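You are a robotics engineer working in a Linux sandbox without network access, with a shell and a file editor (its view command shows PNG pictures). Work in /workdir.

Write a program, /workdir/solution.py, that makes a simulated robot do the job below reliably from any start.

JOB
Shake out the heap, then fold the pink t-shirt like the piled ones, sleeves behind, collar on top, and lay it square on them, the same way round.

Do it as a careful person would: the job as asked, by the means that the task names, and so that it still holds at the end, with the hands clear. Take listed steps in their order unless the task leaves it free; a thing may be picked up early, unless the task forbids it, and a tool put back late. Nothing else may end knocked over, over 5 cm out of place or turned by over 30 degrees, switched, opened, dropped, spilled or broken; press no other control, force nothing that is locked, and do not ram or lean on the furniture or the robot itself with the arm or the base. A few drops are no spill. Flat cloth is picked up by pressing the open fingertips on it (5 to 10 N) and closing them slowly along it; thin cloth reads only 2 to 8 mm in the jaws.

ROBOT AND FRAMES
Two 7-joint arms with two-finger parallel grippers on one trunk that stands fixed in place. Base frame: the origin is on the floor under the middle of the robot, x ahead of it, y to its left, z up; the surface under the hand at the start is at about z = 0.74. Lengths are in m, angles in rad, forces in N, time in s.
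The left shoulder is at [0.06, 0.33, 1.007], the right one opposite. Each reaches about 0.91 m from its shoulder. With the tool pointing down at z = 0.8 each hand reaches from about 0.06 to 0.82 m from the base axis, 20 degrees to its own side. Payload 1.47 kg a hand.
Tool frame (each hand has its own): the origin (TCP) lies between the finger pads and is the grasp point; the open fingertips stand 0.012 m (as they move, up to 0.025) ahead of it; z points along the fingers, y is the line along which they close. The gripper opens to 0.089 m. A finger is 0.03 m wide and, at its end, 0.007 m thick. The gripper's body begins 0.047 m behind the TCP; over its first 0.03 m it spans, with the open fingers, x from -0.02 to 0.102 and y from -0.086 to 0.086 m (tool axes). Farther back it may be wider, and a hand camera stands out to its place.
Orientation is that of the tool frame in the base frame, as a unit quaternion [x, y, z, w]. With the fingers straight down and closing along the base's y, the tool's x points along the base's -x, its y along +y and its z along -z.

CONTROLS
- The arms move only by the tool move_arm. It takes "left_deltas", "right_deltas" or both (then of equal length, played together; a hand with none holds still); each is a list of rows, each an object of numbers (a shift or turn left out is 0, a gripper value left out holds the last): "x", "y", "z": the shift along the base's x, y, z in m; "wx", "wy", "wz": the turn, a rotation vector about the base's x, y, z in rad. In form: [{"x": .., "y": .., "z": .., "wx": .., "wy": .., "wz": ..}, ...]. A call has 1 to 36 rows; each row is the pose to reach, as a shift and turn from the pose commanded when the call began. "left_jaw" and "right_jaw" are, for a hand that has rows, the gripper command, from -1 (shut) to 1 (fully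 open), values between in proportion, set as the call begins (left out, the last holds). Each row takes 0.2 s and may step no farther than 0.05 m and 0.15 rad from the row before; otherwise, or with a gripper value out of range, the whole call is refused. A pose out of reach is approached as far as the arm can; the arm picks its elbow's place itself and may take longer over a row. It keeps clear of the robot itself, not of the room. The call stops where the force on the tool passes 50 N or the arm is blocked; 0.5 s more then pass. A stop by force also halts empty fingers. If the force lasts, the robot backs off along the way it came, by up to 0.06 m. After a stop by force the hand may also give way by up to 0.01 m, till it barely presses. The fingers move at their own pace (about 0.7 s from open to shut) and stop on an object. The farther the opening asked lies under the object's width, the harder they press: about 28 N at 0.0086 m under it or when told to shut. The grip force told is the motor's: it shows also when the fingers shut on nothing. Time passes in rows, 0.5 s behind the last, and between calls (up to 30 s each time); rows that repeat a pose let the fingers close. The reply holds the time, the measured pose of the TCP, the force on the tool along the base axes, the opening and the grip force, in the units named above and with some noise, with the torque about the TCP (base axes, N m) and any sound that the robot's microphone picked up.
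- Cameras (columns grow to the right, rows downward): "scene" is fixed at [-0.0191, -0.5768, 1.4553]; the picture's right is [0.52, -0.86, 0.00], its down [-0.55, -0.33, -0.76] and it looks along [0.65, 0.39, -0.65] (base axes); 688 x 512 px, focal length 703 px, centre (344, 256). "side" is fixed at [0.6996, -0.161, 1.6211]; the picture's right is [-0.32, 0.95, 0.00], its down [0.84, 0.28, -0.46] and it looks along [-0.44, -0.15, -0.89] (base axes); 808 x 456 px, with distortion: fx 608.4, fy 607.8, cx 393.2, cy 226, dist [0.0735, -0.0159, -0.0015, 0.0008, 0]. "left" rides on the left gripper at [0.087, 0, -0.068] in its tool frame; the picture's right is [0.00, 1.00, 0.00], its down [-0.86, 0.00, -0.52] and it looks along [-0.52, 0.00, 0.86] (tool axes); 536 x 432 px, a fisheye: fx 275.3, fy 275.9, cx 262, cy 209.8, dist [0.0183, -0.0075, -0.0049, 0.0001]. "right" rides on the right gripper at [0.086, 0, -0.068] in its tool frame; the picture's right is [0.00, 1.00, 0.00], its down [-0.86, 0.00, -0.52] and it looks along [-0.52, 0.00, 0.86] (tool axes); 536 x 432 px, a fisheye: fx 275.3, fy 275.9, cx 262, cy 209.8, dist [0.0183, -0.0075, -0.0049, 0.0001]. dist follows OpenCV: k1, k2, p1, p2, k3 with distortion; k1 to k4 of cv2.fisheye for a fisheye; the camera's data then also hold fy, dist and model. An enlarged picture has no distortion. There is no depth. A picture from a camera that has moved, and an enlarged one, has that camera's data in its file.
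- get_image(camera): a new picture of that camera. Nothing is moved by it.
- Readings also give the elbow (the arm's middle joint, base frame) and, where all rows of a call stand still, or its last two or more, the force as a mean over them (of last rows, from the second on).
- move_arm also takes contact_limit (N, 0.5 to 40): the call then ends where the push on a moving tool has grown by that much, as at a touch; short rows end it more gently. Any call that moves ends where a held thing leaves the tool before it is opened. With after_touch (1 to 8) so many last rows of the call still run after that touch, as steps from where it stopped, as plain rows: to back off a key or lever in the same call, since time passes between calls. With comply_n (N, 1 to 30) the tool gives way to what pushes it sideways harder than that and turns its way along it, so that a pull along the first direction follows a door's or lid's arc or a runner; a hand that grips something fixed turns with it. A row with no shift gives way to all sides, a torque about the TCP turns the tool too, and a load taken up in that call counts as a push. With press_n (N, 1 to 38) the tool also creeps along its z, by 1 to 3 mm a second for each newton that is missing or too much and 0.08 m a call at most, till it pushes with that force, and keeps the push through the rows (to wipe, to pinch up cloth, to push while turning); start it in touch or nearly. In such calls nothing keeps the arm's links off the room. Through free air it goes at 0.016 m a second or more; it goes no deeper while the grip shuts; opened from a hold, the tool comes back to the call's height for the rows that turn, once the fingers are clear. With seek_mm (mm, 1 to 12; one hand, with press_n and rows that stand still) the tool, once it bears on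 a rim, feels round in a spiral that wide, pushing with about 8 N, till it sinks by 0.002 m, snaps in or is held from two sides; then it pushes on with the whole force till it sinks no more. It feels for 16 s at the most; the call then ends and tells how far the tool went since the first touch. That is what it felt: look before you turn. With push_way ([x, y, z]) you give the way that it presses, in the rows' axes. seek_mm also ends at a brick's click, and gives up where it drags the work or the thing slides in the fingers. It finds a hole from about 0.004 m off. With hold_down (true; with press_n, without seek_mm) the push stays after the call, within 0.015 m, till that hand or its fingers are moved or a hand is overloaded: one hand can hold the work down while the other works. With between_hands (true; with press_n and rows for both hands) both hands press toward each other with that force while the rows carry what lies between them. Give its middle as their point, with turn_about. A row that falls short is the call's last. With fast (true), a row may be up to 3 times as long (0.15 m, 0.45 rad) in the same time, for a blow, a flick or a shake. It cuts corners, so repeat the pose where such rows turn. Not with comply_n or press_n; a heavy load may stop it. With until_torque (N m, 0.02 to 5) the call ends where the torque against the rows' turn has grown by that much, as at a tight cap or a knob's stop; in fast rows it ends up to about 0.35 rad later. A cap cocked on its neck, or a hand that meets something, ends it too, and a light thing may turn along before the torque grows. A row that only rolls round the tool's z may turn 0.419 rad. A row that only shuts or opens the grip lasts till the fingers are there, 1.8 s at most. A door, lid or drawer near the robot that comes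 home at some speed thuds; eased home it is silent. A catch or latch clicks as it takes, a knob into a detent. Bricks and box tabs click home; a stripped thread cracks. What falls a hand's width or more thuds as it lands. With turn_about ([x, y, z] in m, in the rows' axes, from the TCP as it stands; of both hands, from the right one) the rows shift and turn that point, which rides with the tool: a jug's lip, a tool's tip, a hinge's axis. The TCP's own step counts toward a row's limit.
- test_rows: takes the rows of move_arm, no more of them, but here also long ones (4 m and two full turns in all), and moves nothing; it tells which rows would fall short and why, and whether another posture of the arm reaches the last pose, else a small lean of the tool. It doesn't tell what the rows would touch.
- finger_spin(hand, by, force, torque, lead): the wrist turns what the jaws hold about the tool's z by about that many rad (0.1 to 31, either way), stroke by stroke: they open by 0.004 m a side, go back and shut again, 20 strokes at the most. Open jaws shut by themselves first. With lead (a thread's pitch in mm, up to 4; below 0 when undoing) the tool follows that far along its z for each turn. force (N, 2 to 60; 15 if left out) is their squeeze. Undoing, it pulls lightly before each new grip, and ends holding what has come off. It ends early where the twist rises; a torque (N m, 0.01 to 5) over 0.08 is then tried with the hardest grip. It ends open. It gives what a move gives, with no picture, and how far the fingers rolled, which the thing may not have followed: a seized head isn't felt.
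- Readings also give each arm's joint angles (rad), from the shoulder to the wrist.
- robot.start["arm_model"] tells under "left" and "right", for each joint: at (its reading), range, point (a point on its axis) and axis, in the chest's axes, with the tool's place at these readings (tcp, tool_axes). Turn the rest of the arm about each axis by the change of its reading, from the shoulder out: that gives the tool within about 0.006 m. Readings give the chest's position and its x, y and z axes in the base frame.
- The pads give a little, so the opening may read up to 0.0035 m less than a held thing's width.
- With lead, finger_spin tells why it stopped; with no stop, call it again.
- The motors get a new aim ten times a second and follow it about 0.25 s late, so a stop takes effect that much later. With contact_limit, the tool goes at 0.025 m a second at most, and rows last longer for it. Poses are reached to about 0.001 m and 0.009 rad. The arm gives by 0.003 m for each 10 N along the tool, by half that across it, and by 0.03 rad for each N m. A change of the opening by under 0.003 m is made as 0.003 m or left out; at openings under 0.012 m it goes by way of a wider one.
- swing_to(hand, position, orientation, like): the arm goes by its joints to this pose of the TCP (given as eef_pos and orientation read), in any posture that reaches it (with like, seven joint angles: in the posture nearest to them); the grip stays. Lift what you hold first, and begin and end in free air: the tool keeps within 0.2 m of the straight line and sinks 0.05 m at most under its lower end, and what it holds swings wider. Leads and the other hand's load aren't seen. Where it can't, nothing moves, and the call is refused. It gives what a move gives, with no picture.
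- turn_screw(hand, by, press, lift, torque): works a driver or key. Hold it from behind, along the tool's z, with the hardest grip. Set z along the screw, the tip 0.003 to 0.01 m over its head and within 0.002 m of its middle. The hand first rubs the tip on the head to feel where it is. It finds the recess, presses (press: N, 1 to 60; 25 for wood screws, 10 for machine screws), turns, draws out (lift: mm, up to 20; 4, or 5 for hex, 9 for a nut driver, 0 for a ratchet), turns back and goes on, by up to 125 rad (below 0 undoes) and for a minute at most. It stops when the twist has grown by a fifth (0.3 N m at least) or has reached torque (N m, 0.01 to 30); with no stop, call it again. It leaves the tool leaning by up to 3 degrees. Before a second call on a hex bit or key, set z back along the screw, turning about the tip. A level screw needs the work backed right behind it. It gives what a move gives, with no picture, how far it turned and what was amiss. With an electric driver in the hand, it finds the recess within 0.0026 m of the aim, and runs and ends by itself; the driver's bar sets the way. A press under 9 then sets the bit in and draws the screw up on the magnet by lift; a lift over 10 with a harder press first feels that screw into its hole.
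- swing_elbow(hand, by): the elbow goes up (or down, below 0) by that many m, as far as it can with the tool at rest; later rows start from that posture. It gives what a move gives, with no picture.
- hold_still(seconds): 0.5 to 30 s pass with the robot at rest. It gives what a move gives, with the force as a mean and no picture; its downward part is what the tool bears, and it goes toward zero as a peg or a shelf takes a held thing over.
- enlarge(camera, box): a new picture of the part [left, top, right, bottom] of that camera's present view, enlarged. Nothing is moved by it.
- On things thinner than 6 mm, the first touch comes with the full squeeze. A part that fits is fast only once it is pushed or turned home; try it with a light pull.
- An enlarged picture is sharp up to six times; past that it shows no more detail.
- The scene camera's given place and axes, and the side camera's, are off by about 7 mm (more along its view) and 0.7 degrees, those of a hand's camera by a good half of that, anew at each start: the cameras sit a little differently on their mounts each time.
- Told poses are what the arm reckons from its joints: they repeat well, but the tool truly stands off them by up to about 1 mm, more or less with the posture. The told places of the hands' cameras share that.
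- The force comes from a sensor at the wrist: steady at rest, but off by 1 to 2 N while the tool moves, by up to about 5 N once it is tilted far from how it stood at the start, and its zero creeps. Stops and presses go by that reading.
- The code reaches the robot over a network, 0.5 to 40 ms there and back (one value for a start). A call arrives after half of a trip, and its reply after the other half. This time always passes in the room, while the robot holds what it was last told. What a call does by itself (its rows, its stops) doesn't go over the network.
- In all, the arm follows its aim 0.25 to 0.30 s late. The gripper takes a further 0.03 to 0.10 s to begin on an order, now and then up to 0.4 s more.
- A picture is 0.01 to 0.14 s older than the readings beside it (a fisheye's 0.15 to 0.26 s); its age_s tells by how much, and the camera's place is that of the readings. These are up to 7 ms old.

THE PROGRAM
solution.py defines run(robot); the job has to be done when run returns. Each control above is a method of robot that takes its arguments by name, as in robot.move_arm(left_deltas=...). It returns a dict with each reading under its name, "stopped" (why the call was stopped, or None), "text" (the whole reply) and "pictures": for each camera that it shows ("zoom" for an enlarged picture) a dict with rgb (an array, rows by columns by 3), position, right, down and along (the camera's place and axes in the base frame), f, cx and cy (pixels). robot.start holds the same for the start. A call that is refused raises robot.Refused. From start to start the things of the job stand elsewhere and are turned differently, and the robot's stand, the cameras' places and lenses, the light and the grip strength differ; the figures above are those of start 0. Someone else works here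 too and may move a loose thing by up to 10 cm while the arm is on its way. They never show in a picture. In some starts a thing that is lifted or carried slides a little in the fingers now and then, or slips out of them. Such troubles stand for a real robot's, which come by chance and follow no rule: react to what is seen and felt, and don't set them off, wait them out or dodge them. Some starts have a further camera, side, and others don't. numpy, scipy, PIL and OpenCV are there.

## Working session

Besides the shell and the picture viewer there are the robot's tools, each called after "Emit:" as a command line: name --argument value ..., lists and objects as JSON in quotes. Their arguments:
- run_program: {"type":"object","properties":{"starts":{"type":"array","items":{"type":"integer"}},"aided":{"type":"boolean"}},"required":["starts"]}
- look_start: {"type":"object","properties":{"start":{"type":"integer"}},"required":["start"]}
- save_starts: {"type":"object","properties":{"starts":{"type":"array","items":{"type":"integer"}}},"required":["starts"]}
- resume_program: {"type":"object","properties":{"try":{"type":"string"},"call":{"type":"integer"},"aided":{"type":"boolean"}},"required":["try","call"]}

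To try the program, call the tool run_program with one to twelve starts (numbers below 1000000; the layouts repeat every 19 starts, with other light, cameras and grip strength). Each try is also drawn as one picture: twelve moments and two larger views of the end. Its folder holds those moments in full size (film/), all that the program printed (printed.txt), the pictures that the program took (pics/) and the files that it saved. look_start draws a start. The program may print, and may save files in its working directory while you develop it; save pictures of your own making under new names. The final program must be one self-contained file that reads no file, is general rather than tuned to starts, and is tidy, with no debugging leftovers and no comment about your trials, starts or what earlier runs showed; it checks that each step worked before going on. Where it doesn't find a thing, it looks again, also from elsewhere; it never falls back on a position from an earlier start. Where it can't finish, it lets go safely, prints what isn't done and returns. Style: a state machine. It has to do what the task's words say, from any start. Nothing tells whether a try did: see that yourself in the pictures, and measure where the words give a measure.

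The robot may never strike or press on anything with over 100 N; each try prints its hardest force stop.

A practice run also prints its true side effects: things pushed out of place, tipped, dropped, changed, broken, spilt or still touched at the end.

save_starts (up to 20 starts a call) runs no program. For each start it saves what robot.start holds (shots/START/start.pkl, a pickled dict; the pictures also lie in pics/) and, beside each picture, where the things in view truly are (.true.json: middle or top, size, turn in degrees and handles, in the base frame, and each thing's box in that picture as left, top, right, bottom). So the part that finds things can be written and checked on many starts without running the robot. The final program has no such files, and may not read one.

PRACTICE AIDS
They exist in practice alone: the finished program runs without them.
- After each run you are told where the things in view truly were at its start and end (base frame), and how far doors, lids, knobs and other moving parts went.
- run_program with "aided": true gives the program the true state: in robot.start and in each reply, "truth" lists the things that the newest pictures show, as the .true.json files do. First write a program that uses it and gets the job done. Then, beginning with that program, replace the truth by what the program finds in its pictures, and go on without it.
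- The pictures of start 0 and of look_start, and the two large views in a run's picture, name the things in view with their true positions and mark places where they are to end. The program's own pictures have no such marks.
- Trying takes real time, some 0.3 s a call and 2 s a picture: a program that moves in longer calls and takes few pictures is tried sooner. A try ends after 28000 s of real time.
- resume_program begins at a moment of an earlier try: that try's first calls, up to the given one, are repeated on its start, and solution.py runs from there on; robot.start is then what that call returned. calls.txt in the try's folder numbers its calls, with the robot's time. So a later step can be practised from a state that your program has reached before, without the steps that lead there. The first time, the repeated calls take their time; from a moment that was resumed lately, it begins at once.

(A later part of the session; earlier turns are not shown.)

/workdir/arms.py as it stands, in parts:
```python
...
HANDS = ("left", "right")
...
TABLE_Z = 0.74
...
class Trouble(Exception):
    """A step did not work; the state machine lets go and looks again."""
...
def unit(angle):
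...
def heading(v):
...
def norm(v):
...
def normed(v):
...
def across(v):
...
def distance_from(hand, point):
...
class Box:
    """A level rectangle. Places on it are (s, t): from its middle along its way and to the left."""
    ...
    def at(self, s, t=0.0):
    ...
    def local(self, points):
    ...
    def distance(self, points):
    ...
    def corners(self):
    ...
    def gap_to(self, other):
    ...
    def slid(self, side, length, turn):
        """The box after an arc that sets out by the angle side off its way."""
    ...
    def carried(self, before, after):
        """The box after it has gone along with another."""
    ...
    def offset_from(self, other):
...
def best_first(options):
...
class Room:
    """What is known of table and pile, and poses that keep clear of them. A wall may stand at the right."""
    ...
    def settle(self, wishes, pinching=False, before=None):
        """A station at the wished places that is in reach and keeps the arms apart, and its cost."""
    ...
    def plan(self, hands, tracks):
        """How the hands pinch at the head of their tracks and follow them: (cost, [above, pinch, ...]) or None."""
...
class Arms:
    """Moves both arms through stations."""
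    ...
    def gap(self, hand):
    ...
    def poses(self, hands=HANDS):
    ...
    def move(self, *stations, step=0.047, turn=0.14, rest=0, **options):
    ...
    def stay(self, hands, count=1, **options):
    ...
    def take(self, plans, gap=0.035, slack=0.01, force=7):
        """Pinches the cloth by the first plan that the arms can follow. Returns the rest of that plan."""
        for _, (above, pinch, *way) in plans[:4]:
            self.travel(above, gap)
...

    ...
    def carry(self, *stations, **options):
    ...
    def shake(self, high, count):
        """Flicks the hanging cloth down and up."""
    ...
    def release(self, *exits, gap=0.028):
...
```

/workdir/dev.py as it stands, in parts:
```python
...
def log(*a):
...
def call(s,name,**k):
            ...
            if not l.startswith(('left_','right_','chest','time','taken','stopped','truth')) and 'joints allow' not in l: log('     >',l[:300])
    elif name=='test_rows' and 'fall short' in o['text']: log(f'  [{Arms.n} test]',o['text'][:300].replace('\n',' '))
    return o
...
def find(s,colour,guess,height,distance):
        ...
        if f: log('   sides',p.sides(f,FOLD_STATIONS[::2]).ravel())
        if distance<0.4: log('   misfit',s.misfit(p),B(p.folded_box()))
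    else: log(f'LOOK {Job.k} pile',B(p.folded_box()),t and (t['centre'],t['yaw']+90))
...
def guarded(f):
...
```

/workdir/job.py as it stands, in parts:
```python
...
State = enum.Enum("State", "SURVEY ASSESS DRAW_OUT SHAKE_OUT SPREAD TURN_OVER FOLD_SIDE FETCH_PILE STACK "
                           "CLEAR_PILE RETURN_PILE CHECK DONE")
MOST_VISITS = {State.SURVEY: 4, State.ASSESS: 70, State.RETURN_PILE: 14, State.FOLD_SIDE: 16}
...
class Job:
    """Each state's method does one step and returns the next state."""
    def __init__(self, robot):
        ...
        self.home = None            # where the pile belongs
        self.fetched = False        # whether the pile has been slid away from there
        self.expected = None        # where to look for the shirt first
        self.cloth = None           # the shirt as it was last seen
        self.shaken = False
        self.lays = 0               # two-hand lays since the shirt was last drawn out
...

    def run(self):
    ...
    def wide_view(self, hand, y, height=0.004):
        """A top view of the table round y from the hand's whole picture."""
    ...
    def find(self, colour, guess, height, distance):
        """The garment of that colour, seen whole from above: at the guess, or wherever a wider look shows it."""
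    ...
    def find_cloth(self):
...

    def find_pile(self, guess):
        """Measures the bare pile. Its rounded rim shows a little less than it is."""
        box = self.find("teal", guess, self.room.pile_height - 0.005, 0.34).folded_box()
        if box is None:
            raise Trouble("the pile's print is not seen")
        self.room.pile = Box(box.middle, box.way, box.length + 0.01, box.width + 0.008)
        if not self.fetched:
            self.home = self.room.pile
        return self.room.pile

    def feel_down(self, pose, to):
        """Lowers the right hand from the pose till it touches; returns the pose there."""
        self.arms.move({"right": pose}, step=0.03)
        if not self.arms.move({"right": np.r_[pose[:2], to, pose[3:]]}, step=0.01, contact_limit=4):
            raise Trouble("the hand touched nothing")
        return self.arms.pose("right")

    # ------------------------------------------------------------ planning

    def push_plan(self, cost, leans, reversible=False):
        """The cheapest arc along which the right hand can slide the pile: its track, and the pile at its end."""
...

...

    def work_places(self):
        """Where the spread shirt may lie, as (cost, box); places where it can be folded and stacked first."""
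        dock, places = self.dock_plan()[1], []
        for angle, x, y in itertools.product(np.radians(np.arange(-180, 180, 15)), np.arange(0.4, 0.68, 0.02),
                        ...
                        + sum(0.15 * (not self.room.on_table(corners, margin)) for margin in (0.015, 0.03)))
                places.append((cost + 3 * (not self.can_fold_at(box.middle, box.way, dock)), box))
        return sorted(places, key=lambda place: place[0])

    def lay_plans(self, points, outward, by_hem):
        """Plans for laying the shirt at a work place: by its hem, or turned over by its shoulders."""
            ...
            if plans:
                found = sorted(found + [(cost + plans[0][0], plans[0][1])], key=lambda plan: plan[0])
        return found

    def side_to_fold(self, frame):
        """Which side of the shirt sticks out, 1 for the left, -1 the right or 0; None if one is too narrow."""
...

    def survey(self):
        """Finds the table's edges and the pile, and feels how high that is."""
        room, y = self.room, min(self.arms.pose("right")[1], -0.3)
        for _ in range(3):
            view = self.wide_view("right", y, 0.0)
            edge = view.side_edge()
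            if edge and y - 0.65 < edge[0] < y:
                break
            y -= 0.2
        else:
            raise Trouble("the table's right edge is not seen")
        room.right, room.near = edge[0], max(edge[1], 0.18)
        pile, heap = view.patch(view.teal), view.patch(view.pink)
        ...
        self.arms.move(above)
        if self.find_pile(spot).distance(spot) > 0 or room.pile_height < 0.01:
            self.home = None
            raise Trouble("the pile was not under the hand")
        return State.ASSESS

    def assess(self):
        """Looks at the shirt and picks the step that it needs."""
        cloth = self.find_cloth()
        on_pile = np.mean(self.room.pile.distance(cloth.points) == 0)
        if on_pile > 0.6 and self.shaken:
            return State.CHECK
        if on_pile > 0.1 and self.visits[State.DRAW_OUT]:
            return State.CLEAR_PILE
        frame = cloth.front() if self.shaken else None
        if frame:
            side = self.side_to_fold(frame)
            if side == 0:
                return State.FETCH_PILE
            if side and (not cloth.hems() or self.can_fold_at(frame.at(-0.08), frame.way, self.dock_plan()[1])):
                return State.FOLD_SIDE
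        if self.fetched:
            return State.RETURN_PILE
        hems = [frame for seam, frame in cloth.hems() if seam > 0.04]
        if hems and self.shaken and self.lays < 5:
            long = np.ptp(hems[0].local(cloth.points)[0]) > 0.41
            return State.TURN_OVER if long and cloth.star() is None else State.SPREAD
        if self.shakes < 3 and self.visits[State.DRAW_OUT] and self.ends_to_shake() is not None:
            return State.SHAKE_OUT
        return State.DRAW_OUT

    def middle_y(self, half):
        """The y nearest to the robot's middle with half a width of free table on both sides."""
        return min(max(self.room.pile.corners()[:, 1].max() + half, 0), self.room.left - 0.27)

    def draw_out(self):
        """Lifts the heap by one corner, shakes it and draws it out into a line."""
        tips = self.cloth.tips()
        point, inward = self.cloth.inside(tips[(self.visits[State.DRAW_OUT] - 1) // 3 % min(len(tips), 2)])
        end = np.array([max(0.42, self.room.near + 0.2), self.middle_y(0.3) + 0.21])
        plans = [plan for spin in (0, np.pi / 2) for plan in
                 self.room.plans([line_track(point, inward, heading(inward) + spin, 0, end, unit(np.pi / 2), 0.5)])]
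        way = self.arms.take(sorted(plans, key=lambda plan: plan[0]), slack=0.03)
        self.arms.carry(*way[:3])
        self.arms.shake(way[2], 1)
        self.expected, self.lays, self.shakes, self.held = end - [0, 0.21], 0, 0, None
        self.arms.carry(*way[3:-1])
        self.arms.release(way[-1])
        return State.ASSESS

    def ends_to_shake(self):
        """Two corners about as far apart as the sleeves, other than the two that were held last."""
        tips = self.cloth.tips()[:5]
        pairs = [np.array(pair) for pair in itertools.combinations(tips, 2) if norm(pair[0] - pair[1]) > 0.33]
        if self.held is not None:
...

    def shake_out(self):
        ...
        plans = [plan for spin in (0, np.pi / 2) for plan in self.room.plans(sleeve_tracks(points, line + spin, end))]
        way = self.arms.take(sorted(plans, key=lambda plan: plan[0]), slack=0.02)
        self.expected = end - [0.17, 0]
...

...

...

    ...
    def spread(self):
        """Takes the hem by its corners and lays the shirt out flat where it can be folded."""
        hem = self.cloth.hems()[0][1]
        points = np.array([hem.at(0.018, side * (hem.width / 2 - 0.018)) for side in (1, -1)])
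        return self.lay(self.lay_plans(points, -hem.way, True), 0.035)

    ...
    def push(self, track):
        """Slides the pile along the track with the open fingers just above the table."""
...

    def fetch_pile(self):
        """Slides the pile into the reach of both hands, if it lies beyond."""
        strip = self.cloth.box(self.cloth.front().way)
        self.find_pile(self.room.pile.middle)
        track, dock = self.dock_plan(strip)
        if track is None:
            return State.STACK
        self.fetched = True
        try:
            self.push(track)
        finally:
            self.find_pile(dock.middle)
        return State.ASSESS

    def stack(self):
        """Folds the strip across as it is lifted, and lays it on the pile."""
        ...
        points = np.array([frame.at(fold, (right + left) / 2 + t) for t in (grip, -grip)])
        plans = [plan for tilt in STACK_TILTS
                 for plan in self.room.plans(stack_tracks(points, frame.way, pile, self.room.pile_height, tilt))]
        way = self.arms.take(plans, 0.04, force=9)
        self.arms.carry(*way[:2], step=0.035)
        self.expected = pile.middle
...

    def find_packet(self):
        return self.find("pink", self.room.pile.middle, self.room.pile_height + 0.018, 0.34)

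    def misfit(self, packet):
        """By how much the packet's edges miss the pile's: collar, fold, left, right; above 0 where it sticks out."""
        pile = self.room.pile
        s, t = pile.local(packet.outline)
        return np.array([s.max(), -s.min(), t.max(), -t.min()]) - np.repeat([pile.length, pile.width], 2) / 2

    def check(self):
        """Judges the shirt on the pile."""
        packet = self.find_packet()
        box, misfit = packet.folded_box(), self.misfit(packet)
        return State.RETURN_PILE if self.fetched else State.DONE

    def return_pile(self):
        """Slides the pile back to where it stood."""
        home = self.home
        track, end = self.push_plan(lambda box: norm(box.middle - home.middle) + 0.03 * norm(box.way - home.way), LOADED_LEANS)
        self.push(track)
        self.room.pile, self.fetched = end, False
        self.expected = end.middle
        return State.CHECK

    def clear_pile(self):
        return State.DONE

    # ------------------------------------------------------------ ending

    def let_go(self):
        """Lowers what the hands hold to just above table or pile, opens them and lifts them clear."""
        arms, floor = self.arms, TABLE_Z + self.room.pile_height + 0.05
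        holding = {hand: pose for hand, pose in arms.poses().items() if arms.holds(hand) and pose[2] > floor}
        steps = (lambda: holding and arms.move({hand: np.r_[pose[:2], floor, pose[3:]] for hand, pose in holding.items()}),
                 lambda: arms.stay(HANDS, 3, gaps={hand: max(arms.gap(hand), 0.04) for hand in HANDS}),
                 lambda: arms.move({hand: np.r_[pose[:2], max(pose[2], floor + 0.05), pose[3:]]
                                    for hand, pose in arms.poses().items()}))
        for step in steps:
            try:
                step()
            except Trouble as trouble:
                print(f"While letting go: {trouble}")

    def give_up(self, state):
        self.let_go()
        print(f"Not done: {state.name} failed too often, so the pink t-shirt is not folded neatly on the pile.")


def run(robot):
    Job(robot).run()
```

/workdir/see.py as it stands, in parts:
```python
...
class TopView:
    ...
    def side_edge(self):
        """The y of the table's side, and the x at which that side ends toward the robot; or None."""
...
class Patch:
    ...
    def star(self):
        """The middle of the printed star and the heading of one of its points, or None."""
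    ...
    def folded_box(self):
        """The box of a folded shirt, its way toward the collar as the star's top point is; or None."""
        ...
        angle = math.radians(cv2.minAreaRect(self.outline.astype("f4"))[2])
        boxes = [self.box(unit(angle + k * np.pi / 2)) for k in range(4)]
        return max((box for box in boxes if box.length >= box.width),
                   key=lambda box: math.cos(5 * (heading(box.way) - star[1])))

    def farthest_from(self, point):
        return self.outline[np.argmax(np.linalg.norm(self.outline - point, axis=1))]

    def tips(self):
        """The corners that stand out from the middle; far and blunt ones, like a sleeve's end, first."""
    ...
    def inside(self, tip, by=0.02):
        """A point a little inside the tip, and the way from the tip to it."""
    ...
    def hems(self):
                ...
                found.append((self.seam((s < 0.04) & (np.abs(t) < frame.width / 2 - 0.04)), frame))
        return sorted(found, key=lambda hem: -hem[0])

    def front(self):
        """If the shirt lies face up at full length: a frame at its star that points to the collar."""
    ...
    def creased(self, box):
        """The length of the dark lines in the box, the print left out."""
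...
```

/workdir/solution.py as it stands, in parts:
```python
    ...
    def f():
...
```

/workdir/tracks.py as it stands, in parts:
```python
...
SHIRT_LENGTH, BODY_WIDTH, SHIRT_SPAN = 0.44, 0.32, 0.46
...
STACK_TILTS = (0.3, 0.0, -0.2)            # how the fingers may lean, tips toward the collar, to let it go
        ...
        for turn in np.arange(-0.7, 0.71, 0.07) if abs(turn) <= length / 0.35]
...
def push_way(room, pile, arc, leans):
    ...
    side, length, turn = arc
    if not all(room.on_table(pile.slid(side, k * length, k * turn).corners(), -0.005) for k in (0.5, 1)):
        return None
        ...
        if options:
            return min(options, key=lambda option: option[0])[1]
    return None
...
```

```bash
cd /workdir && python - <<'EOF'
s=open('job.py').read()
def rep(a,b):
    global s
    assert s.count(a)==1,(s.count(a),a)
    s=s.replace(a,b)
def between(a,b,new):
    global s
    i=s.index(a); j=s.index(b,i); s=s[:i]+new+s[j:]
rep('"CLEAR_PILE RETURN_PILE CHECK DONE"','"CHECK RETURN_PILE DONE"')
rep('''        self.fetched = False        # whether the pile has been slid away from there
''','''        self.fetched = False        # whether the pile has been slid away from there
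        self.dock = None            # where it is to stand while it is loaded
        self.packet = None          # the box of the shirt, once it lies neatly on the pile
''')
between('    def find_pile(self, guess):','    def feel_down','''    def find_pile(self, guess):
        """Measures the bare pile. Its rounded rim shows a little less than it is."""
        box = self.find("teal", guess, self.room.pile_height - 0.005, 0.34).folded_box()
        if box is None:
            raise Trouble("the pile's print is not seen")
        self.room.pile = Box(box.middle, box.way, box.length + 0.01, box.width + 0.008)
        return self.room.pile

    def watch_pile(self):
        """Measures the pile again. If someone has moved it, it belongs where it stands now."""
        before = self.room.pile
        if self.find_pile(before.middle).offset_from(before) > 0.025 and not self.fetched:
            self.home, self.dock = self.room.pile, self.dock_plan()[1]

    def find_packet(self, guess):
        return self.find("pink", guess, self.room.pile_height + 0.018, 0.34)

''')
between('    def push_plan(','    def work_places','''    def push_plan(self, cost, leans, suits=lambda end, arc: True):
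        """The cheapest arc along which the right hand can slide the pile: its track, and the pile at its end."""
        pile = self.room.pile
        ranked = sorted((cost(pile.slid(*arc)) + 0.02 * arc[1] + 0.02 * abs(arc[2]), arc) for arc in ARCS)
        for price, arc in ranked:
            track = push_way(self.room, pile, arc, leans) if price < np.inf else None
            if track is not None and suits(pile.slid(*arc), arc):
                return track, pile.slid(*arc)
        raise Trouble("the pile cannot be slid that way")

    def dock_plan(self, strip=None):
        """How to slide the pile to where both hands work well over it; no track if they already do."""
        room, pile = self.room, self.room.pile
        if loading_cost(room, pile) < (0.3 if self.fetched else 0.11):
            return None, pile

        def cost(box):
            (x, y), angle = box.middle, heading(box.way)
            if not (-0.36 < y < min(room.left - 0.39, -0.1) and abs(angle) < 0.45) or (strip and box.gap_to(strip) < 0.02):
                return np.inf
            reach = max(distance_from("left", box.middle) - 0.71, 0)
            return abs(y + 0.25) + 3 * reach + 0.7 * max(0.44 - x, 0) + 0.2 * abs(angle + 0.08)

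        def suits(end, arc):
            side, length, turn = arc
            askew = Box(end.middle, unit(heading(end.way) + 0.07), end.length, end.width)
            return (push_way(room, end, (side + np.pi, length, -turn), LOADED_LEANS) is not None
                    and loading_cost(room, askew) < 0.25)

        return self.push_plan(cost, BARE_LEANS, suits)

    def can_fold_at(self, middle, way):
        """Whether a shirt there points about as the pile will, and leaves room for it once it is a strip."""
        return (-0.35 < heading(way) < 0.55
                and Box(middle, way, SHIRT_LENGTH, self.dock.width).gap_to(self.dock) > 0.025)

''')
rep('dock, places = self.dock_plan()[1], []','dock, places = self.dock, []')
rep('self.can_fold_at(box.middle, box.way, dock)','self.can_fold_at(box.middle, box.way)')
rep('self.can_fold_at(frame.at(-0.08), frame.way, self.dock_plan()[1])','self.can_fold_at(frame.at(-0.08), frame.way)')
between('    def survey(self):','        room.right, room.near = edge','''    def survey(self):
        """Finds the table's edges and the pile, and feels how high that is."""
        room, start = self.room, min(self.arms.pose("right")[1], -0.3)
        room.right = start - 0.2
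        for y in (start, start + 0.1, start - 0.06):
            view = self.wide_view("right", y, 0.0)
            edge = view.side_edge()
            if edge and y - 0.7 < edge[0] < y:
                break
        else:
            raise Trouble("the table's right edge is not seen")
''')
between('        if self.find_pile(spot).distance','    def middle_y','''        if self.find_pile(spot).distance(spot) > 0 or room.pile_height < 0.01:
            raise Trouble("the pile was not under the hand")
        self.dock = self.dock_plan()[1]
        self.home = room.pile
        return State.ASSESS

    def assess(self):
        """Looks at the shirt and picks the step that it needs."""
        cloth = self.find_cloth()
        gaps = self.room.pile.distance(cloth.points)
        if np.mean(gaps == 0) > 0.6 and self.shaken:
            return State.CHECK
        self.packet = None
        if np.mean(gaps == 0) > 0.1:
            return State.DRAW_OUT
        frame = cloth.front() if self.shaken else None
        if frame:
            side = self.side_to_fold(frame)
            if side == 0:
                return State.FETCH_PILE
            if side and (not cloth.hems() or self.can_fold_at(frame.at(-0.08), frame.way)):
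                return State.FOLD_SIDE
        if self.fetched:
            return State.RETURN_PILE if gaps.min() > 0.07 else State.DRAW_OUT
        hems = [frame for seam, frame in cloth.hems() if seam > 0.04]
        if hems and self.shaken and self.lays < 5:
            long = np.ptp(hems[0].local(cloth.points)[0]) > 0.41
            return State.TURN_OVER if long and cloth.star() is None else State.SPREAD
        if self.shakes < 3 and self.visits[State.DRAW_OUT] and self.ends_to_shake() is not None:
            return State.SHAKE_OUT
        return State.DRAW_OUT

''')
between('    def draw_out(self):','    def ends_to_shake','''    def draw_out(self):
        """Lifts the heap by one corner, shakes it and draws it out into a line beside the pile."""
        room, tips = self.room, self.cloth.tips()
        point, inward = self.cloth.inside(tips[(self.visits[State.DRAW_OUT] - 1) // 3 % min(len(tips), 2)])
        height = room.pile_height * (room.pile.distance(point) < 0.02)
        end, line, length = np.array([max(0.42, room.near + 0.2), self.middle_y(0.3) + 0.21]), unit(np.pi / 2), 0.5
        if end[1] - 0.47 < room.pile.corners()[:, 1].max():
            end, line, length = np.array([max(0.28, room.near + 0.05), min(room.left - 0.12, 0.2)]), unit(np.pi), 0.42
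        plans = [plan for spin in (0, np.pi / 2) for plan in
                 room.plans([line_track(point, inward, heading(inward) + spin, height, end, line, length)])]
        way = self.arms.take(best_first(plans), slack=0.03)
        self.arms.carry(*way[:3])
        self.arms.shake(way[2], 1)
        self.expected, self.lays, self.shakes, self.held = end - 0.21 * line, 0, 0, None
        self.arms.carry(*way[3:-1])
        self.arms.release(way[-1])
        return State.ASSESS

''')
rep('self.arms.take(sorted(plans, key=lambda plan: plan[0]), slack=0.02)','self.arms.take(best_first(plans), slack=0.02)')
rep('found = sorted(found + [(cost + plans[0][0], plans[0][1])], key=lambda plan: plan[0])','found = best_first(found + [(cost + plans[0][0], plans[0][1])])')
rep('return sorted(places, key=lambda place: place[0])','return best_first(places)')
rep('''        hem = self.cloth.hems()[0][1]
        points = np.array([hem.at(0.018''','''        self.watch_pile()
        hem = self.find_cloth().hems()[0][1]
        points = np.array([hem.at(0.018''') if 0 else None
between('    def fetch_pile(self):','    def stack(self):','''    def fetch_pile(self):
        """Slides the pile into the reach of both hands, if it lies beyond."""
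        strip = self.cloth.box(self.cloth.front().way)
        self.watch_pile()
        track, dock = self.dock_plan(strip)
        if track is None:
            return State.STACK
        self.fetched = True
        try:
            self.push(track)
        finally:
            self.find_pile(dock.middle)
        return State.STACK if loading_cost(self.room, self.room.pile) < 0.3 else State.ASSESS

''')
between('        plans = [plan for tilt in STACK_TILTS','        self.arms.carry(*way[:2], step=0.035)','''        tracks = [stack_tracks(points, frame.way, pile, self.room.pile_height, tilt) for tilt in STACK_TILTS]
        plans = [*filter(None, (self.room.plan(HANDS, pair) for pair in tracks)), *self.room.plans(tracks[1])]
        way = self.arms.take(plans, 0.04, force=9)
''')
between('    def find_packet(self):','    # ------------------------------------------------------------ ending','''    def misfit(self, packet):
        """By how much the packet's edges miss the pile's: collar, fold, left, right; above 0 where it sticks out."""
        pile = self.room.pile
        s, t = pile.local(packet.outline)
        return np.array([s.max(), -s.min(), t.max(), -t.min()]) - np.repeat([pile.length, pile.width], 2) / 2

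    def fault_of(self, packet):
        """What is not neat about the shirt on the pile, or None."""
        pile, box, misfit = self.room.pile, packet.folded_box(), self.misfit(packet)
        if box is None or box.way @ pile.way < math.cos(0.2):
            return "its print does not show the way that the pile's does"
        if np.abs(np.r_[misfit, misfit.reshape(2, 2).sum(1)]).max() > 0.023:
            return "it does not fit the pile's edges"
        s, t = pile.local(packet.star()[0])
        if abs(t) > 0.02 or pile.length / 2 + misfit[0] - s < 0.11:
            return "its collar does not show in the middle"
        sides = np.abs(packet.sides(box, np.linspace(-0.085, 0.075, 17)))
        if (sides.max(1) - np.median(sides, axis=1)).max() > 0.014 or packet.area < 0.82 * box.length * box.width:
            return "it is not square"
        return None

    def check(self):
        """Judges the shirt on the pile. One that is not neat is taken off and begun again."""
        self.cloth, self.packet = self.find_packet(self.room.pile.middle), None
        fault = self.fault_of(self.cloth)
        if fault:
            print(f"The shirt is taken off the pile again: {fault}.")
            return State.DRAW_OUT
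        self.packet = self.cloth.folded_box()
        return State.RETURN_PILE if self.fetched else State.DONE

    def return_pile(self):
        """Slides the pile toward its own place. Under the shirt it is followed by the shirt's outline."""
        pile = self.room.pile
        track, end = self.push_plan(self.home.offset_from, LOADED_LEANS)
        try:
            self.push(track)
        finally:
            if self.packet:
                self.expected, after = end.middle, self.find_packet(end.middle).folded_box()
                self.room.pile = pile.carried(self.packet, after) if after else end
            else:
                self.find_pile(end.middle)
        self.fetched = self.room.pile.offset_from(self.home) > 0.02
        return State.CHECK if self.packet else State.ASSESS

''')
between('    def let_go(self):','def run(robot)','''    def let_go(self):
        """Lowers what the hands hold to just above the pile's height, opens them and lifts them clear."""
        arms, floor = self.arms, TABLE_Z + self.room.pile_height + 0.05

        def lower():
            if any(map(arms.holds, HANDS)):
                shut = {hand: np.r_[pose[:2], min(pose[2], floor), pose[3:]]
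                        for hand, pose in arms.poses().items() if arms.gap(hand) < 0.02}
                arms.move(self.room.settle(shut)[0])

        def part():
            arms.stay(HANDS, 3, gaps={hand: max(arms.gap(hand), 0.04) for hand in HANDS})

        def lift():
            arms.move({hand: np.r_[pose[:2], max(pose[2], floor + 0.05), pose[3:]] for hand, pose in arms.poses().items()})

        for step in (lower, part, lift):
            try:
                step()
            except Trouble as trouble:
                print(f"While letting go: {trouble}")

    def give_up(self, state):
        """Puts the pile back if it can, and tells what is not done."""
        try:
            if self.fetched:
                self.return_pile()
        except Trouble as trouble:
            print(f"While putting the pile back: {trouble}")
        self.let_go()
        print(f"Not done: {state.name} failed too often.",
              "" if self.packet else "The pink t-shirt does not lie neatly on the pile.",
              "The pile is not back in its place." if self.fetched else "")


''')
open('job.py','w').write(s)

s=open('see.py').read()
rep('''        boxes = [self.box(unit(angle + k * np.pi / 2)) for k in range(4)]
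        return max((box for box in boxes if box.length >= box.width),
                   key=lambda box: math.cos(5 * (heading(box.way) - star[1])))
''','''        boxes = [self.box(unit(angle + k * np.pi / 2)) for k in range(4)]
        return max(boxes, key=lambda box: math.cos(5 * (heading(box.way) - star[1])) + 20 * (box.length - box.width))
''')
rep('''    def farthest_from(self, point):
        return self.outline[np.argmax(np.linalg.norm(self.outline - point, axis=1))]

''','')
rep('return sorted(found, key=lambda hem: -hem[0])','return sorted(found, key=lambda hem: -hem[0])')
open('see.py','w').write(s)

s=open('tracks.py').read()
rep('.corners(), -0.005)','.corners(), -0.025)')
rep('return min(options, key=lambda option: option[0])[1]','return best_first(options)[0][1]')
open('tracks.py','w').write(s)
s=open('arms.py').read()
rep('in plans[:4]:','in plans[:5]:')
open('arms.py','w').write(s)
EOF
cat > t2.py <<'EOF'
from job import *
import time,sys
from multiprocessing import Pool
np.set_printoptions(suppress=True,precision=3)
L={0:(0.441,-0.633,1,.238,-.989),1:(0.402,-0.798,-31,.18,-1.082),2:(0.349,-0.228,9,.18,-.578),3:(0.343,-0.56,10,.19,-.887),4:(0.609,-0.306,1,.334,-.638),5:(0.457,-0.325,-9,.24,-.638),6:(0.437,-0.236,-6,.2,-.53),7:(0.46,-0.198,-4,.289,-.593),8:(0.682,-0.345,10,.388,-.689),9:(0.559,-0.263,13,.277,-.584),10:(0.447,-0.705,1,.286,-1.03),11:(0.559,-0.751,23,.289,-1.025),12:(0.483,-0.70,30,.25,-1.0),13:(0.459,-0.636,5,.25,-.98),14:(0.473,-0.228,-20,.25,-.58),15:(0.548,-0.711,21,.29,-1.0),16:(0.5,-.741,-8,.28,-1.03),17:(0.499,-0.637,-11,.28,-.98),18:(0.612,-0.348,-21,.33,-.64)}
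def mk(k):
    x,y,a,near,right=L[k]; j=Job.__new__(Job); j.room=r=Room(); r.near,r.right,r.left=near,right,right+1.265; r.pile=Box((x,y),unit(math.radians(a)),0.226,0.187); r.pile_height=0.04; j.fetched=False; j.home=r.pile; return j
def B(b): return f'({b.middle[0]:.2f},{b.middle[1]:.2f},{math.degrees(heading(b.way)):.0f})'
def one(k):
    j=mk(k); r=j.room; home=r.pile; t=time.time(); o=f'{k} {B(home)} '
    try:
        tr,dock=j.dock_plan(); j.dock=dock; o+=f'dock {B(dock)} {loading_cost(r,dock):.2f} lean {9 if tr is None else norm(tr[0][3:5]):.1f} t{time.time()-t:.0f}'
        end=np.array([max(0.66,r.near+0.41),j.middle_y(0.27)])
        pts=np.array([end+[-0.31,0.135],end+[-0.31,-0.135]]); P=j.lay_plans(pts,unit(np.pi),True)
        w=P[0][1][-2]; m=(w['left'][:2]+w['right'][:2])/2; w=P[0][1][-5]; u=normed((w['left'][:2]+w['right'][:2])/2-m); box=Box(m+0.2*u,u,.44,.19)
        o+=f' place {B(box)} {[round(float(c),2) for c,_ in P][:2]} t{time.time()-t:.0f}'
        F=[r.plans(tuck_tracks(np.array([box.at(s, side * 0.082) for s in (-0.2, 0.18)]), -side * across(box.way))) for side in (1,-1)]
        o+=f' folds {[round(float(f[0][0]),2) if f else None for f in F]}'
        r.pile=dock; S=r.plan(HANDS,stack_tracks(np.array([box.at(0,0.028),box.at(0,-0.028)]),u,dock,0.04,0.3)); o+=f' stack {S and round(float(S[0]),2)}'
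        if tr is not None:
            tr,e=j.push_plan(home.offset_from, LOADED_LEANS); o+=f' back {e.offset_from(home):.3f}'
    except (Trouble,IndexError) as e: o+=f' !! {e}'
    return o
if __name__=='__main__':
    with Pool() as p:
        for o in p.imap(one,[int(a) for a in sys.argv[1:]] or L): print(o,flush=True)
EOF
OMP_NUM_THREADS=1 python t2.py
```

```text
0 (0.44,-0.63,1) dock (0.45,-0.25,-3) 0.05 lean 0.0 t0 place (0.48,-0.00,0) [0.6, 0.64] t5 folds [0.03, 0.03] stack 0.52 back 0.000
1 (0.40,-0.80,-31) dock (0.52,-0.21,9) 0.04 lean 0.0 t0 place (0.46,0.02,0) [0.64, 0.8] t4 folds [0.03, 0.02] stack 0.61 back 0.000
2 (0.35,-0.23,9) dock (0.35,-0.33,-7) 0.09 lean 0.0 t1 place (0.46,0.08,0) [0.53, 0.62] t5 folds [0.07, 0.02] stack 0.68 back 0.000
3 (0.34,-0.56,10) dock (0.33,-0.25,-6) 0.18 lean 0.0 t0 place (0.46,-0.00,0) [0.29, 0.33] t5 folds [0.02, 0.02] stack 0.71 back 0.000
4 (0.61,-0.31,1) dock (0.61,-0.12,-3) 0.08 lean 0.0 t0 place (0.56,0.12,0) [2.88, 3.07] t3 folds [0.52, 0.2] stack 0.42 back 0.000
5 (0.46,-0.33,-9) dock (0.46,-0.33,-9) 0.09 lean 9.0 t0 place (0.46,0.02,0) [0.63, 0.65] t6 folds [0.03, 0.02] stack 0.53
6 (0.44,-0.24,-6) dock (0.44,-0.24,-6) 0.05 lean 9.0 t0 place (0.46,0.10,0) [0.62, 0.62] t4 folds [0.09, 0.02] stack 0.57
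7 (0.46,-0.20,-4) dock (0.46,-0.20,-4) 0.04 lean 9.0 t0 place (0.52,0.14,0) [1.92, 2.07] t4 folds [0.37, 0.06] stack 0.53
8 (0.68,-0.34,10) dock (0.63,-0.10,14) 0.08 lean 0.0 t0 place (0.62,0.14,0) [3.76, 3.85] t2 folds [1.1, 0.65] stack 0.55 back 0.000
9 (0.56,-0.26,13) dock (0.56,-0.26,13) 0.06 lean 9.0 t0 place (0.50,0.10,0) [1.33, 1.46] t5 folds [0.16, 0.05] stack 0.68
10 (0.45,-0.70,1) dock (0.46,-0.25,-3) 0.04 lean 0.0 t0 place (0.52,-0.00,0) [1.31, 1.45] t6 folds [0.07, 0.07] stack 0.5 back 0.000
11 (0.56,-0.75,23) dock (0.48,-0.24,-5) 0.05 lean 0.3 t0 place (0.52,-0.00,0) [1.32, 1.45] t5 folds [0.07, 0.07] stack 0.47 back 0.000
12 (0.48,-0.70,30) dock (0.39,-0.26,-6) 0.09 lean 0.0 t0 place (0.50,-0.00,0) [0.68, 0.73] t6 folds [0.04, 0.04] stack 0.57 back 0.000
13 (0.46,-0.64,5) dock (0.45,-0.25,-3) 0.04 lean 0.0 t0 place (0.50,-0.00,0) [0.68, 0.73] t5 folds [0.04, 0.04] stack 0.51 back 0.000
14 (0.47,-0.23,-20) dock (0.47,-0.23,-20) 0.08 lean 9.0 t0 place (0.50,0.10,0) [1.04, 1.17] t4 folds [0.16, 0.05] stack 0.41
15 (0.55,-0.71,21) dock (0.47,-0.25,-3) 0.04 lean 0.2 t0 place (0.52,-0.00,0) [1.32, 1.45] t4 folds [0.07, 0.07] stack 0.49 back 0.000
16 (0.50,-0.74,-8) dock (0.54,-0.19,0) 0.05 lean 0.0 t0 place (0.50,0.02,0) [1.04, 1.1] t4 folds [0.06, 0.04] stack 0.47 back 0.000
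17 (0.50,-0.64,-11) dock (0.54,-0.19,1) 0.05 lean 0.0 t0 place (0.50,0.02,0) [1.04, 1.1] t5 folds [0.06, 0.04] stack 0.48 back 0.000
18 (0.61,-0.35,-21) dock (0.62,-0.10,15) 0.08 lean 0.0 t0 place (0.56,0.14,0) [3.08, 3.52] t3 folds [0.74, 0.19] stack 0.58 back 0.000
```

```bash
cd /workdir && python - <<'EOF'
s=open('job.py').read()
def rep(a,b):
    global s
    assert s.count(a)==1,(s.count(a),a)
    s=s.replace(a,b)
rep('''        before = self.room.pile
        if self.find_pile(before.middle).offset_from(before) > 0.025 and not self.fetched:
            self.home, self.dock = self.room.pile, self.dock_plan()[1]
''','''        before, pile = self.room.pile, self.find_pile(self.room.pile.middle)
        if math.hypot(pile.length - before.length, pile.width - before.width) > 0.015:
            self.room.pile = before         # a part of it is hidden
        elif pile.offset_from(before) > 0.025 and not self.fetched:
            self.home, self.dock = pile, self.dock_plan()[1]
''')
rep('''        hem = self.cloth.hems()[0][1]
        points = np.array([hem.at(0.018''','''        self.watch_pile()
        hem = self.cloth.hems()[0][1]
        points = np.array([hem.at(0.018''')
open('job.py','w').write(s)
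s=open('dev.py').read()
rep("if distance<0.4: log('   misfit',s.misfit(p),B(p.folded_box()))","if distance<0.4: log('   misfit',s.misfit(p),B(p.folded_box()),'w',np.diff(p.sides(s.room.pile,[-0.09,-0.045,0,0.045,0.075]),axis=0)[0],'fill %.2f'%(p.area/(lambda b:b.length*b.width)(p.box(s.room.pile.way))),'crease %.2f'%p.creased(s.room.pile),t and np.array(s.room.pile.local(np.array(t['own_corners'])[:,:2])).T.ravel())")
rep("    elif name=='test_rows'","    elif name=='swing_to': log(f'  [{Arms.n} swing]',k['hand'],np.round(k['like'],2),np.array(s.readings[k['hand']+'_joint angles'])-k['like'],o.get('stopped'))\n    elif name=='test_rows'")
open('dev.py','w').write(s)
EOF
cat > solution.py <<'EOF'
import sys
sys.path.insert(0,'/workdir')
from dev import *
def run(robot):
    Job.troubles=4; job.MOST_VISITS[State.DRAW_OUT]=3; job.MOST_VISITS[State.STACK]=2
    guarded(Job(robot).run)
EOF
cat > summ.py <<'EOF'
import sys,glob,re
# summ.py RUN : one line of states per start, plus troubles and misfits
for d in sorted(glob.glob('runs/%03d_*'%int(sys.argv[1])),key=lambda d:int(d.split('start')[1].split('_')[0])):
    n=int(d.split('start')[1].split('_')[0]); o=[]; ex=[]; t=0
    for l in open(d+'/log.txt'):
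        m=re.match(r'== (\w+) \[(\d+)\]',l)
        if m: o.append(m.group(1)[:4]+m.group(2))
        elif l.startswith('!!'): o.append('<'+l[3:90].strip()+'>')
        elif l.startswith('   misfit'): ex.append(l.strip())
        elif 'Traceback' in l: o.append('CRASH')
        elif 'swing]' in l: o.append('~')
        m=re.search(r't=([\d.]+)',l)
        if m: t=m.group(1)
    print(f'{n}({n%19}) t={t}',' '.join(o))
    if len(sys.argv)>2:
        for e in ex[:1] if sys.argv[2]=='1' else ex: print('     ',e)
EOF
```

```text
(no output)
```

Emit:
run_program --starts '[12,13,14,15,16,17,18,95,96,98,103,106]' --aided true

```text
start 12: the program ran to its end; ended at 12 s after 34 calls; force stops 0; side effects: none; picture: runs/039_start12/film.png
truly, at the start (base frame, m): pink t-shirt middle [0.554, -0.45, 0.766], its own corners (two of the hem, then the upper outer ends) [[0.573, -0.449, 0.741], [0.519, -0.41, 0.741], [0.484, -0.386, 0.745], [0.644, -0.49, 0.741]], the middle of its top edge [0.507, -0.345, 0.741], 24% lying open; folded teal t-shirt middle [0.483, -0.7, 0.771], turned -60.0 degrees; folded purple t-shirt middle [0.488, -0.7, 0.75], turned -62.0 degrees
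truly, at the end (base frame, m): pink t-shirt middle [0.554, -0.45, 0.766], its own corners (two of the hem, then the upper outer ends) [[0.573, -0.449, 0.741], [0.519, -0.41, 0.741], [0.484, -0.386, 0.745], [0.644, -0.49, 0.741]], the middle of its top edge [0.507, -0.345, 0.741], 24% lying open; folded teal t-shirt middle [0.483, -0.7, 0.771], turned -60.0 degrees; folded purple t-shirt middle [0.488, -0.7, 0.75], turned -62.0 degrees

start 13: the program ran to its end; ended at 619 s after 422 calls; force stops 1, the hardest at 50 N; side effects: tee pile was pushed out of place; picture: runs/039_start13/film.png
truly, at the start (base frame, m): pink t-shirt middle [0.485, -0.392, 0.766], its own corners (two of the hem, then the upper outer ends) [[0.503, -0.398, 0.741], [0.467, -0.341, 0.741], [0.444, -0.306, 0.745], [0.553, -0.463, 0.741]], the middle of its top edge [0.481, -0.277, 0.741], 24% lying open; folded teal t-shirt middle [0.459, -0.636, 0.771], turned -85.0 degrees; folded purple t-shirt middle [0.468, -0.631, 0.75], turned -86.0 degrees
truly, at the end (base frame, m): pink t-shirt middle [0.517, 0.151, 0.756], its own corners (two of the hem, then the upper outer ends) [[0.739, 0.214, 0.749], [0.598, 0.171, 0.742], [0.441, 0.062, 0.743], [0.645, 0.173, 0.777]], the middle of its top edge [0.395, 0.191, 0.742], 34% lying open; folded teal t-shirt middle [0.452, -0.64, 0.771], turned -60.0 degrees; folded purple t-shirt middle [0.435, -0.586, 0.75], turned -63.0 degrees
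  return _methods._mean(a, axis=axis, dtype=dtype,
  ret = um.true_divide(

start 14: the program ran to its end; ended at 471 s after 286 calls; force stops 0; side effects: none; picture: runs/039_start14/film.png
truly, at the start (base frame, m): pink t-shirt middle [0.512, 0.051, 0.766], its own corners (two of the hem, then the upper outer ends) [[0.529, 0.042, 0.741], [0.503, 0.104, 0.741], [0.486, 0.143, 0.745], [0.567, -0.031, 0.741]], the middle of its top edge [0.527, 0.165, 0.741], 24% lying open; folded teal t-shirt middle [0.473, -0.228, 0.771], turned -110.0 degrees; folded purple t-shirt middle [0.479, -0.228, 0.75], turned -111.0 degrees
truly, at the end (base frame, m): pink t-shirt middle [0.654, 0.198, 0.75], its own corners (two of the hem, then the upper outer ends) [[0.702, -0.059, 0.748], [0.563, 0.068, 0.742], [0.708, 0.38, 0.742], [0.5, 0.182, 0.751]], the middle of its top edge [0.658, 0.381, 0.743], 49% lying open

start 15: the program ran to its end; ended at 355 s after 242 calls; force stops 1, the hardest at 50 N; side effects: tee pile was pushed out of place; picture: runs/039_start15/film.png
truly, at the start (base frame, m): pink t-shirt middle [0.542, -0.385, 0.766], its own corners (two of the hem, then the upper outer ends) [[0.559, -0.392, 0.741], [0.529, -0.333, 0.741], [0.51, -0.295, 0.745], [0.603, -0.462, 0.741]], the middle of its top edge [0.549, -0.27, 0.741], 24% lying open; folded teal t-shirt middle [0.548, -0.711, 0.771], turned -69.0 degrees; folded purple t-shirt middle [0.554, -0.708, 0.75], turned -70.0 degrees
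truly, at the end (base frame, m): pink t-shirt middle [0.489, -0.517, 0.799], its own corners (two of the hem, then the upper outer ends) [[0.583, -0.486, 0.799], [0.581, -0.531, 0.796], [0.531, -0.488, 0.796], [0.543, -0.524, 0.804]], the middle of its top edge [0.595, -0.528, 0.804], 24% lying open; folded teal t-shirt middle [0.497, -0.495, 0.771], turned -85.0 degrees; folded purple t-shirt middle [0.505, -0.444, 0.75], turned -74.0 degrees
  return _methods._mean(a, axis=axis, dtype=dtype,
  ret = um.true_divide(

start 16: the program ran to its end; ended at 671 s after 414 calls; force stops 0; side effects: tee pile was pushed out of place; picture: runs/039_start16/film.png
truly, at the start (base frame, m): pink t-shirt middle [0.537, -0.475, 0.766], its own corners (two of the hem, then the upper outer ends) [[0.552, -0.488, 0.741], [0.54, -0.422, 0.741], [0.532, -0.381, 0.745], [0.574, -0.567, 0.741]], the middle of its top edge [0.577, -0.367, 0.741], 24% lying open; folded teal t-shirt middle [0.5, -0.741, 0.771], turned -98.0 degrees; folded purple t-shirt middle [0.507, -0.748, 0.75], turned -99.0 degrees
truly, at the end (base frame, m): pink t-shirt middle [0.466, 0.025, 0.748], its own corners (two of the hem, then the upper outer ends) [[0.241, 0.049, 0.742], [0.244, -0.036, 0.742], [0.575, 0.063, 0.745], [0.568, 0.008, 0.741]], the middle of its top edge [0.662, 0.039, 0.742], 53% lying open

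start 17: the program ran to its end; ended at 12 s after 34 calls; force stops 0; side effects: none; picture: runs/039_start17/film.png
truly, at the start (base frame, m): pink t-shirt middle [0.543, -0.332, 0.766], its own corners (two of the hem, then the upper outer ends) [[0.56, -0.34, 0.741], [0.533, -0.279, 0.741], [0.515, -0.241, 0.745], [0.601, -0.412, 0.741]], the middle of its top edge [0.556, -0.217, 0.741], 24% lying open; folded teal t-shirt middle [0.499, -0.637, 0.771], turned -101.0 degrees; folded purple t-shirt middle [0.505, -0.643, 0.75], turned -102.0 degrees
truly, at the end (base frame, m): pink t-shirt middle [0.543, -0.332, 0.766], its own corners (two of the hem, then the upper outer ends) [[0.56, -0.34, 0.741], [0.533, -0.279, 0.741], [0.515, -0.241, 0.745], [0.601, -0.412, 0.741]], the middle of its top edge [0.556, -0.217, 0.741], 24% lying open; folded teal t-shirt middle [0.499, -0.637, 0.771], turned -101.0 degrees; folded purple t-shirt middle [0.505, -0.643, 0.75], turned -102.0 degrees

start 18: the program ran to its end; ended at 416 s after 276 calls; force stops 0; side effects: none; picture: runs/039_start18/film.png
truly, at the start (base frame, m): pink t-shirt middle [0.608, 0.035, 0.766], its own corners (two of the hem, then the upper outer ends) [[0.623, 0.023, 0.741], [0.608, 0.088, 0.741], [0.597, 0.129, 0.745], [0.649, -0.055, 0.741]], the middle of its top edge [0.642, 0.145, 0.741], 24% lying open; folded teal t-shirt middle [0.612, -0.348, 0.771], turned -111.0 degrees; folded purple t-shirt middle [0.617, -0.347, 0.75], turned -112.0 degrees
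truly, at the end (base frame, m): pink t-shirt middle [0.566, 0.126, 0.746], its own corners (two of the hem, then the upper outer ends) [[0.333, 0.261, 0.742], [0.379, 0.033, 0.741], [0.633, -0.009, 0.741], [0.656, 0.302, 0.741]], the middle of its top edge [0.765, 0.12, 0.742], 84% lying open

start 95: the program ran to its end; ended at 330 s after 203 calls; force stops 0; side effects: none; picture: runs/039_start95/film.png
truly, at the start (base frame, m): pink t-shirt middle [0.555, -0.416, 0.766], its own corners (two of the hem, then the upper outer ends) [[0.572, -0.425, 0.741], [0.543, -0.364, 0.741], [0.525, -0.326, 0.745], [0.614, -0.496, 0.741]], the middle of its top edge [0.565, -0.302, 0.741], 23% lying open; folded teal t-shirt middle [0.441, -0.633, 0.771], turned -89.0 degrees; folded purple t-shirt middle [0.448, -0.632, 0.75], turned -90.0 degrees
truly, at the end (base frame, m): pink t-shirt middle [0.459, -0.208, 0.773], its own corners (two of the hem, then the upper outer ends) [[0.468, -0.276, 0.823], [0.451, -0.263, 0.773], [0.421, -0.311, 0.741], [0.475, -0.242, 0.775]], the middle of its top edge [0.508, -0.272, 0.747], 17% lying open

start 96: the program ran to its end; ended at 21 s after 34 calls; force stops 0; side effects: none; picture: runs/039_start96/film.png
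truly, at the start (base frame, m): pink t-shirt middle [0.473, -0.442, 0.766], its own corners (two of the hem, then the upper outer ends) [[0.491, -0.448, 0.741], [0.454, -0.392, 0.741], [0.431, -0.357, 0.745], [0.542, -0.512, 0.741]], the middle of its top edge [0.467, -0.327, 0.741], 24% lying open
truly, at the end (base frame, m): pink t-shirt middle [0.473, -0.442, 0.766], its own corners (two of the hem, then the upper outer ends) [[0.491, -0.448, 0.741], [0.454, -0.392, 0.741], [0.431, -0.357, 0.745], [0.542, -0.512, 0.741]], the middle of its top edge [0.467, -0.327, 0.741], 24% lying open

start 98: the program ran to its end; ended at 613 s after 397 calls; force stops 1, the hardest at 50 N; side effects: tee pile was pushed out of place; picture: runs/039_start98/film.png
truly, at the start (base frame, m): pink t-shirt middle [0.4, -0.232, 0.766], its own corners (two of the hem, then the upper outer ends) [[0.417, -0.239, 0.741], [0.385, -0.181, 0.741], [0.364, -0.144, 0.745], [0.464, -0.308, 0.741]], the middle of its top edge [0.403, -0.117, 0.741], 24% lying open; folded teal t-shirt middle [0.343, -0.56, 0.771], turned -80.0 degrees; folded purple t-shirt middle [0.351, -0.552, 0.75], turned -81.0 degrees
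truly, at the end (base frame, m): pink t-shirt middle [0.344, -0.547, 0.797], its own corners (two of the hem, then the upper outer ends) [[0.459, -0.478, 0.801], [0.449, -0.572, 0.786], [0.392, -0.502, 0.8], [0.388, -0.548, 0.804]], the middle of its top edge [0.447, -0.561, 0.787], 26% lying open; folded teal t-shirt middle [0.355, -0.532, 0.771], turned -84.0 degrees; folded purple t-shirt middle [0.363, -0.483, 0.75], turned -74.0 degrees

start 103: the program ran to its end; ended at 172 s after 156 calls; force stops 0; side effects: none; picture: runs/039_start103/film.png
truly, at the start (base frame, m): pink t-shirt middle [0.637, -0.123, 0.766], its own corners (two of the hem, then the upper outer ends) [[0.654, -0.132, 0.741], [0.628, -0.07, 0.741], [0.611, -0.031, 0.745], [0.693, -0.204, 0.741]], the middle of its top edge [0.652, -0.009, 0.741], 24% lying open; folded teal t-shirt middle [0.682, -0.345, 0.771], turned -80.0 degrees; folded purple t-shirt middle [0.69, -0.337, 0.75], turned -81.0 degrees
truly, at the end (base frame, m): pink t-shirt middle [0.617, 0.147, 0.745], its own corners (two of the hem, then the upper outer ends) [[0.393, 0.286, 0.743], [0.393, 0.0, 0.751], [0.73, -0.017, 0.741], [0.708, 0.298, 0.741]], the middle of its top edge [0.815, 0.144, 0.742], 89% lying open

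start 106: the program ran to its end; ended at 19 s after 35 calls; force stops 0; side effects: none; picture: runs/039_start106/film.png
truly, at the start (base frame, m): pink t-shirt middle [0.572, -0.449, 0.766], its own corners (two of the hem, then the upper outer ends) [[0.589, -0.459, 0.741], [0.565, -0.396, 0.741], [0.55, -0.357, 0.745], [0.625, -0.533, 0.741]], the middle of its top edge [0.591, -0.336, 0.741], 24% lying open
truly, at the end (base frame, m): pink t-shirt middle [0.572, -0.449, 0.766], its own corners (two of the hem, then the upper outer ends) [[0.589, -0.459, 0.741], [0.565, -0.396, 0.741], [0.55, -0.357, 0.745], [0.625, -0.533, 0.741]], the middle of its top edge [0.591, -0.336, 0.741], 24% lying open
```

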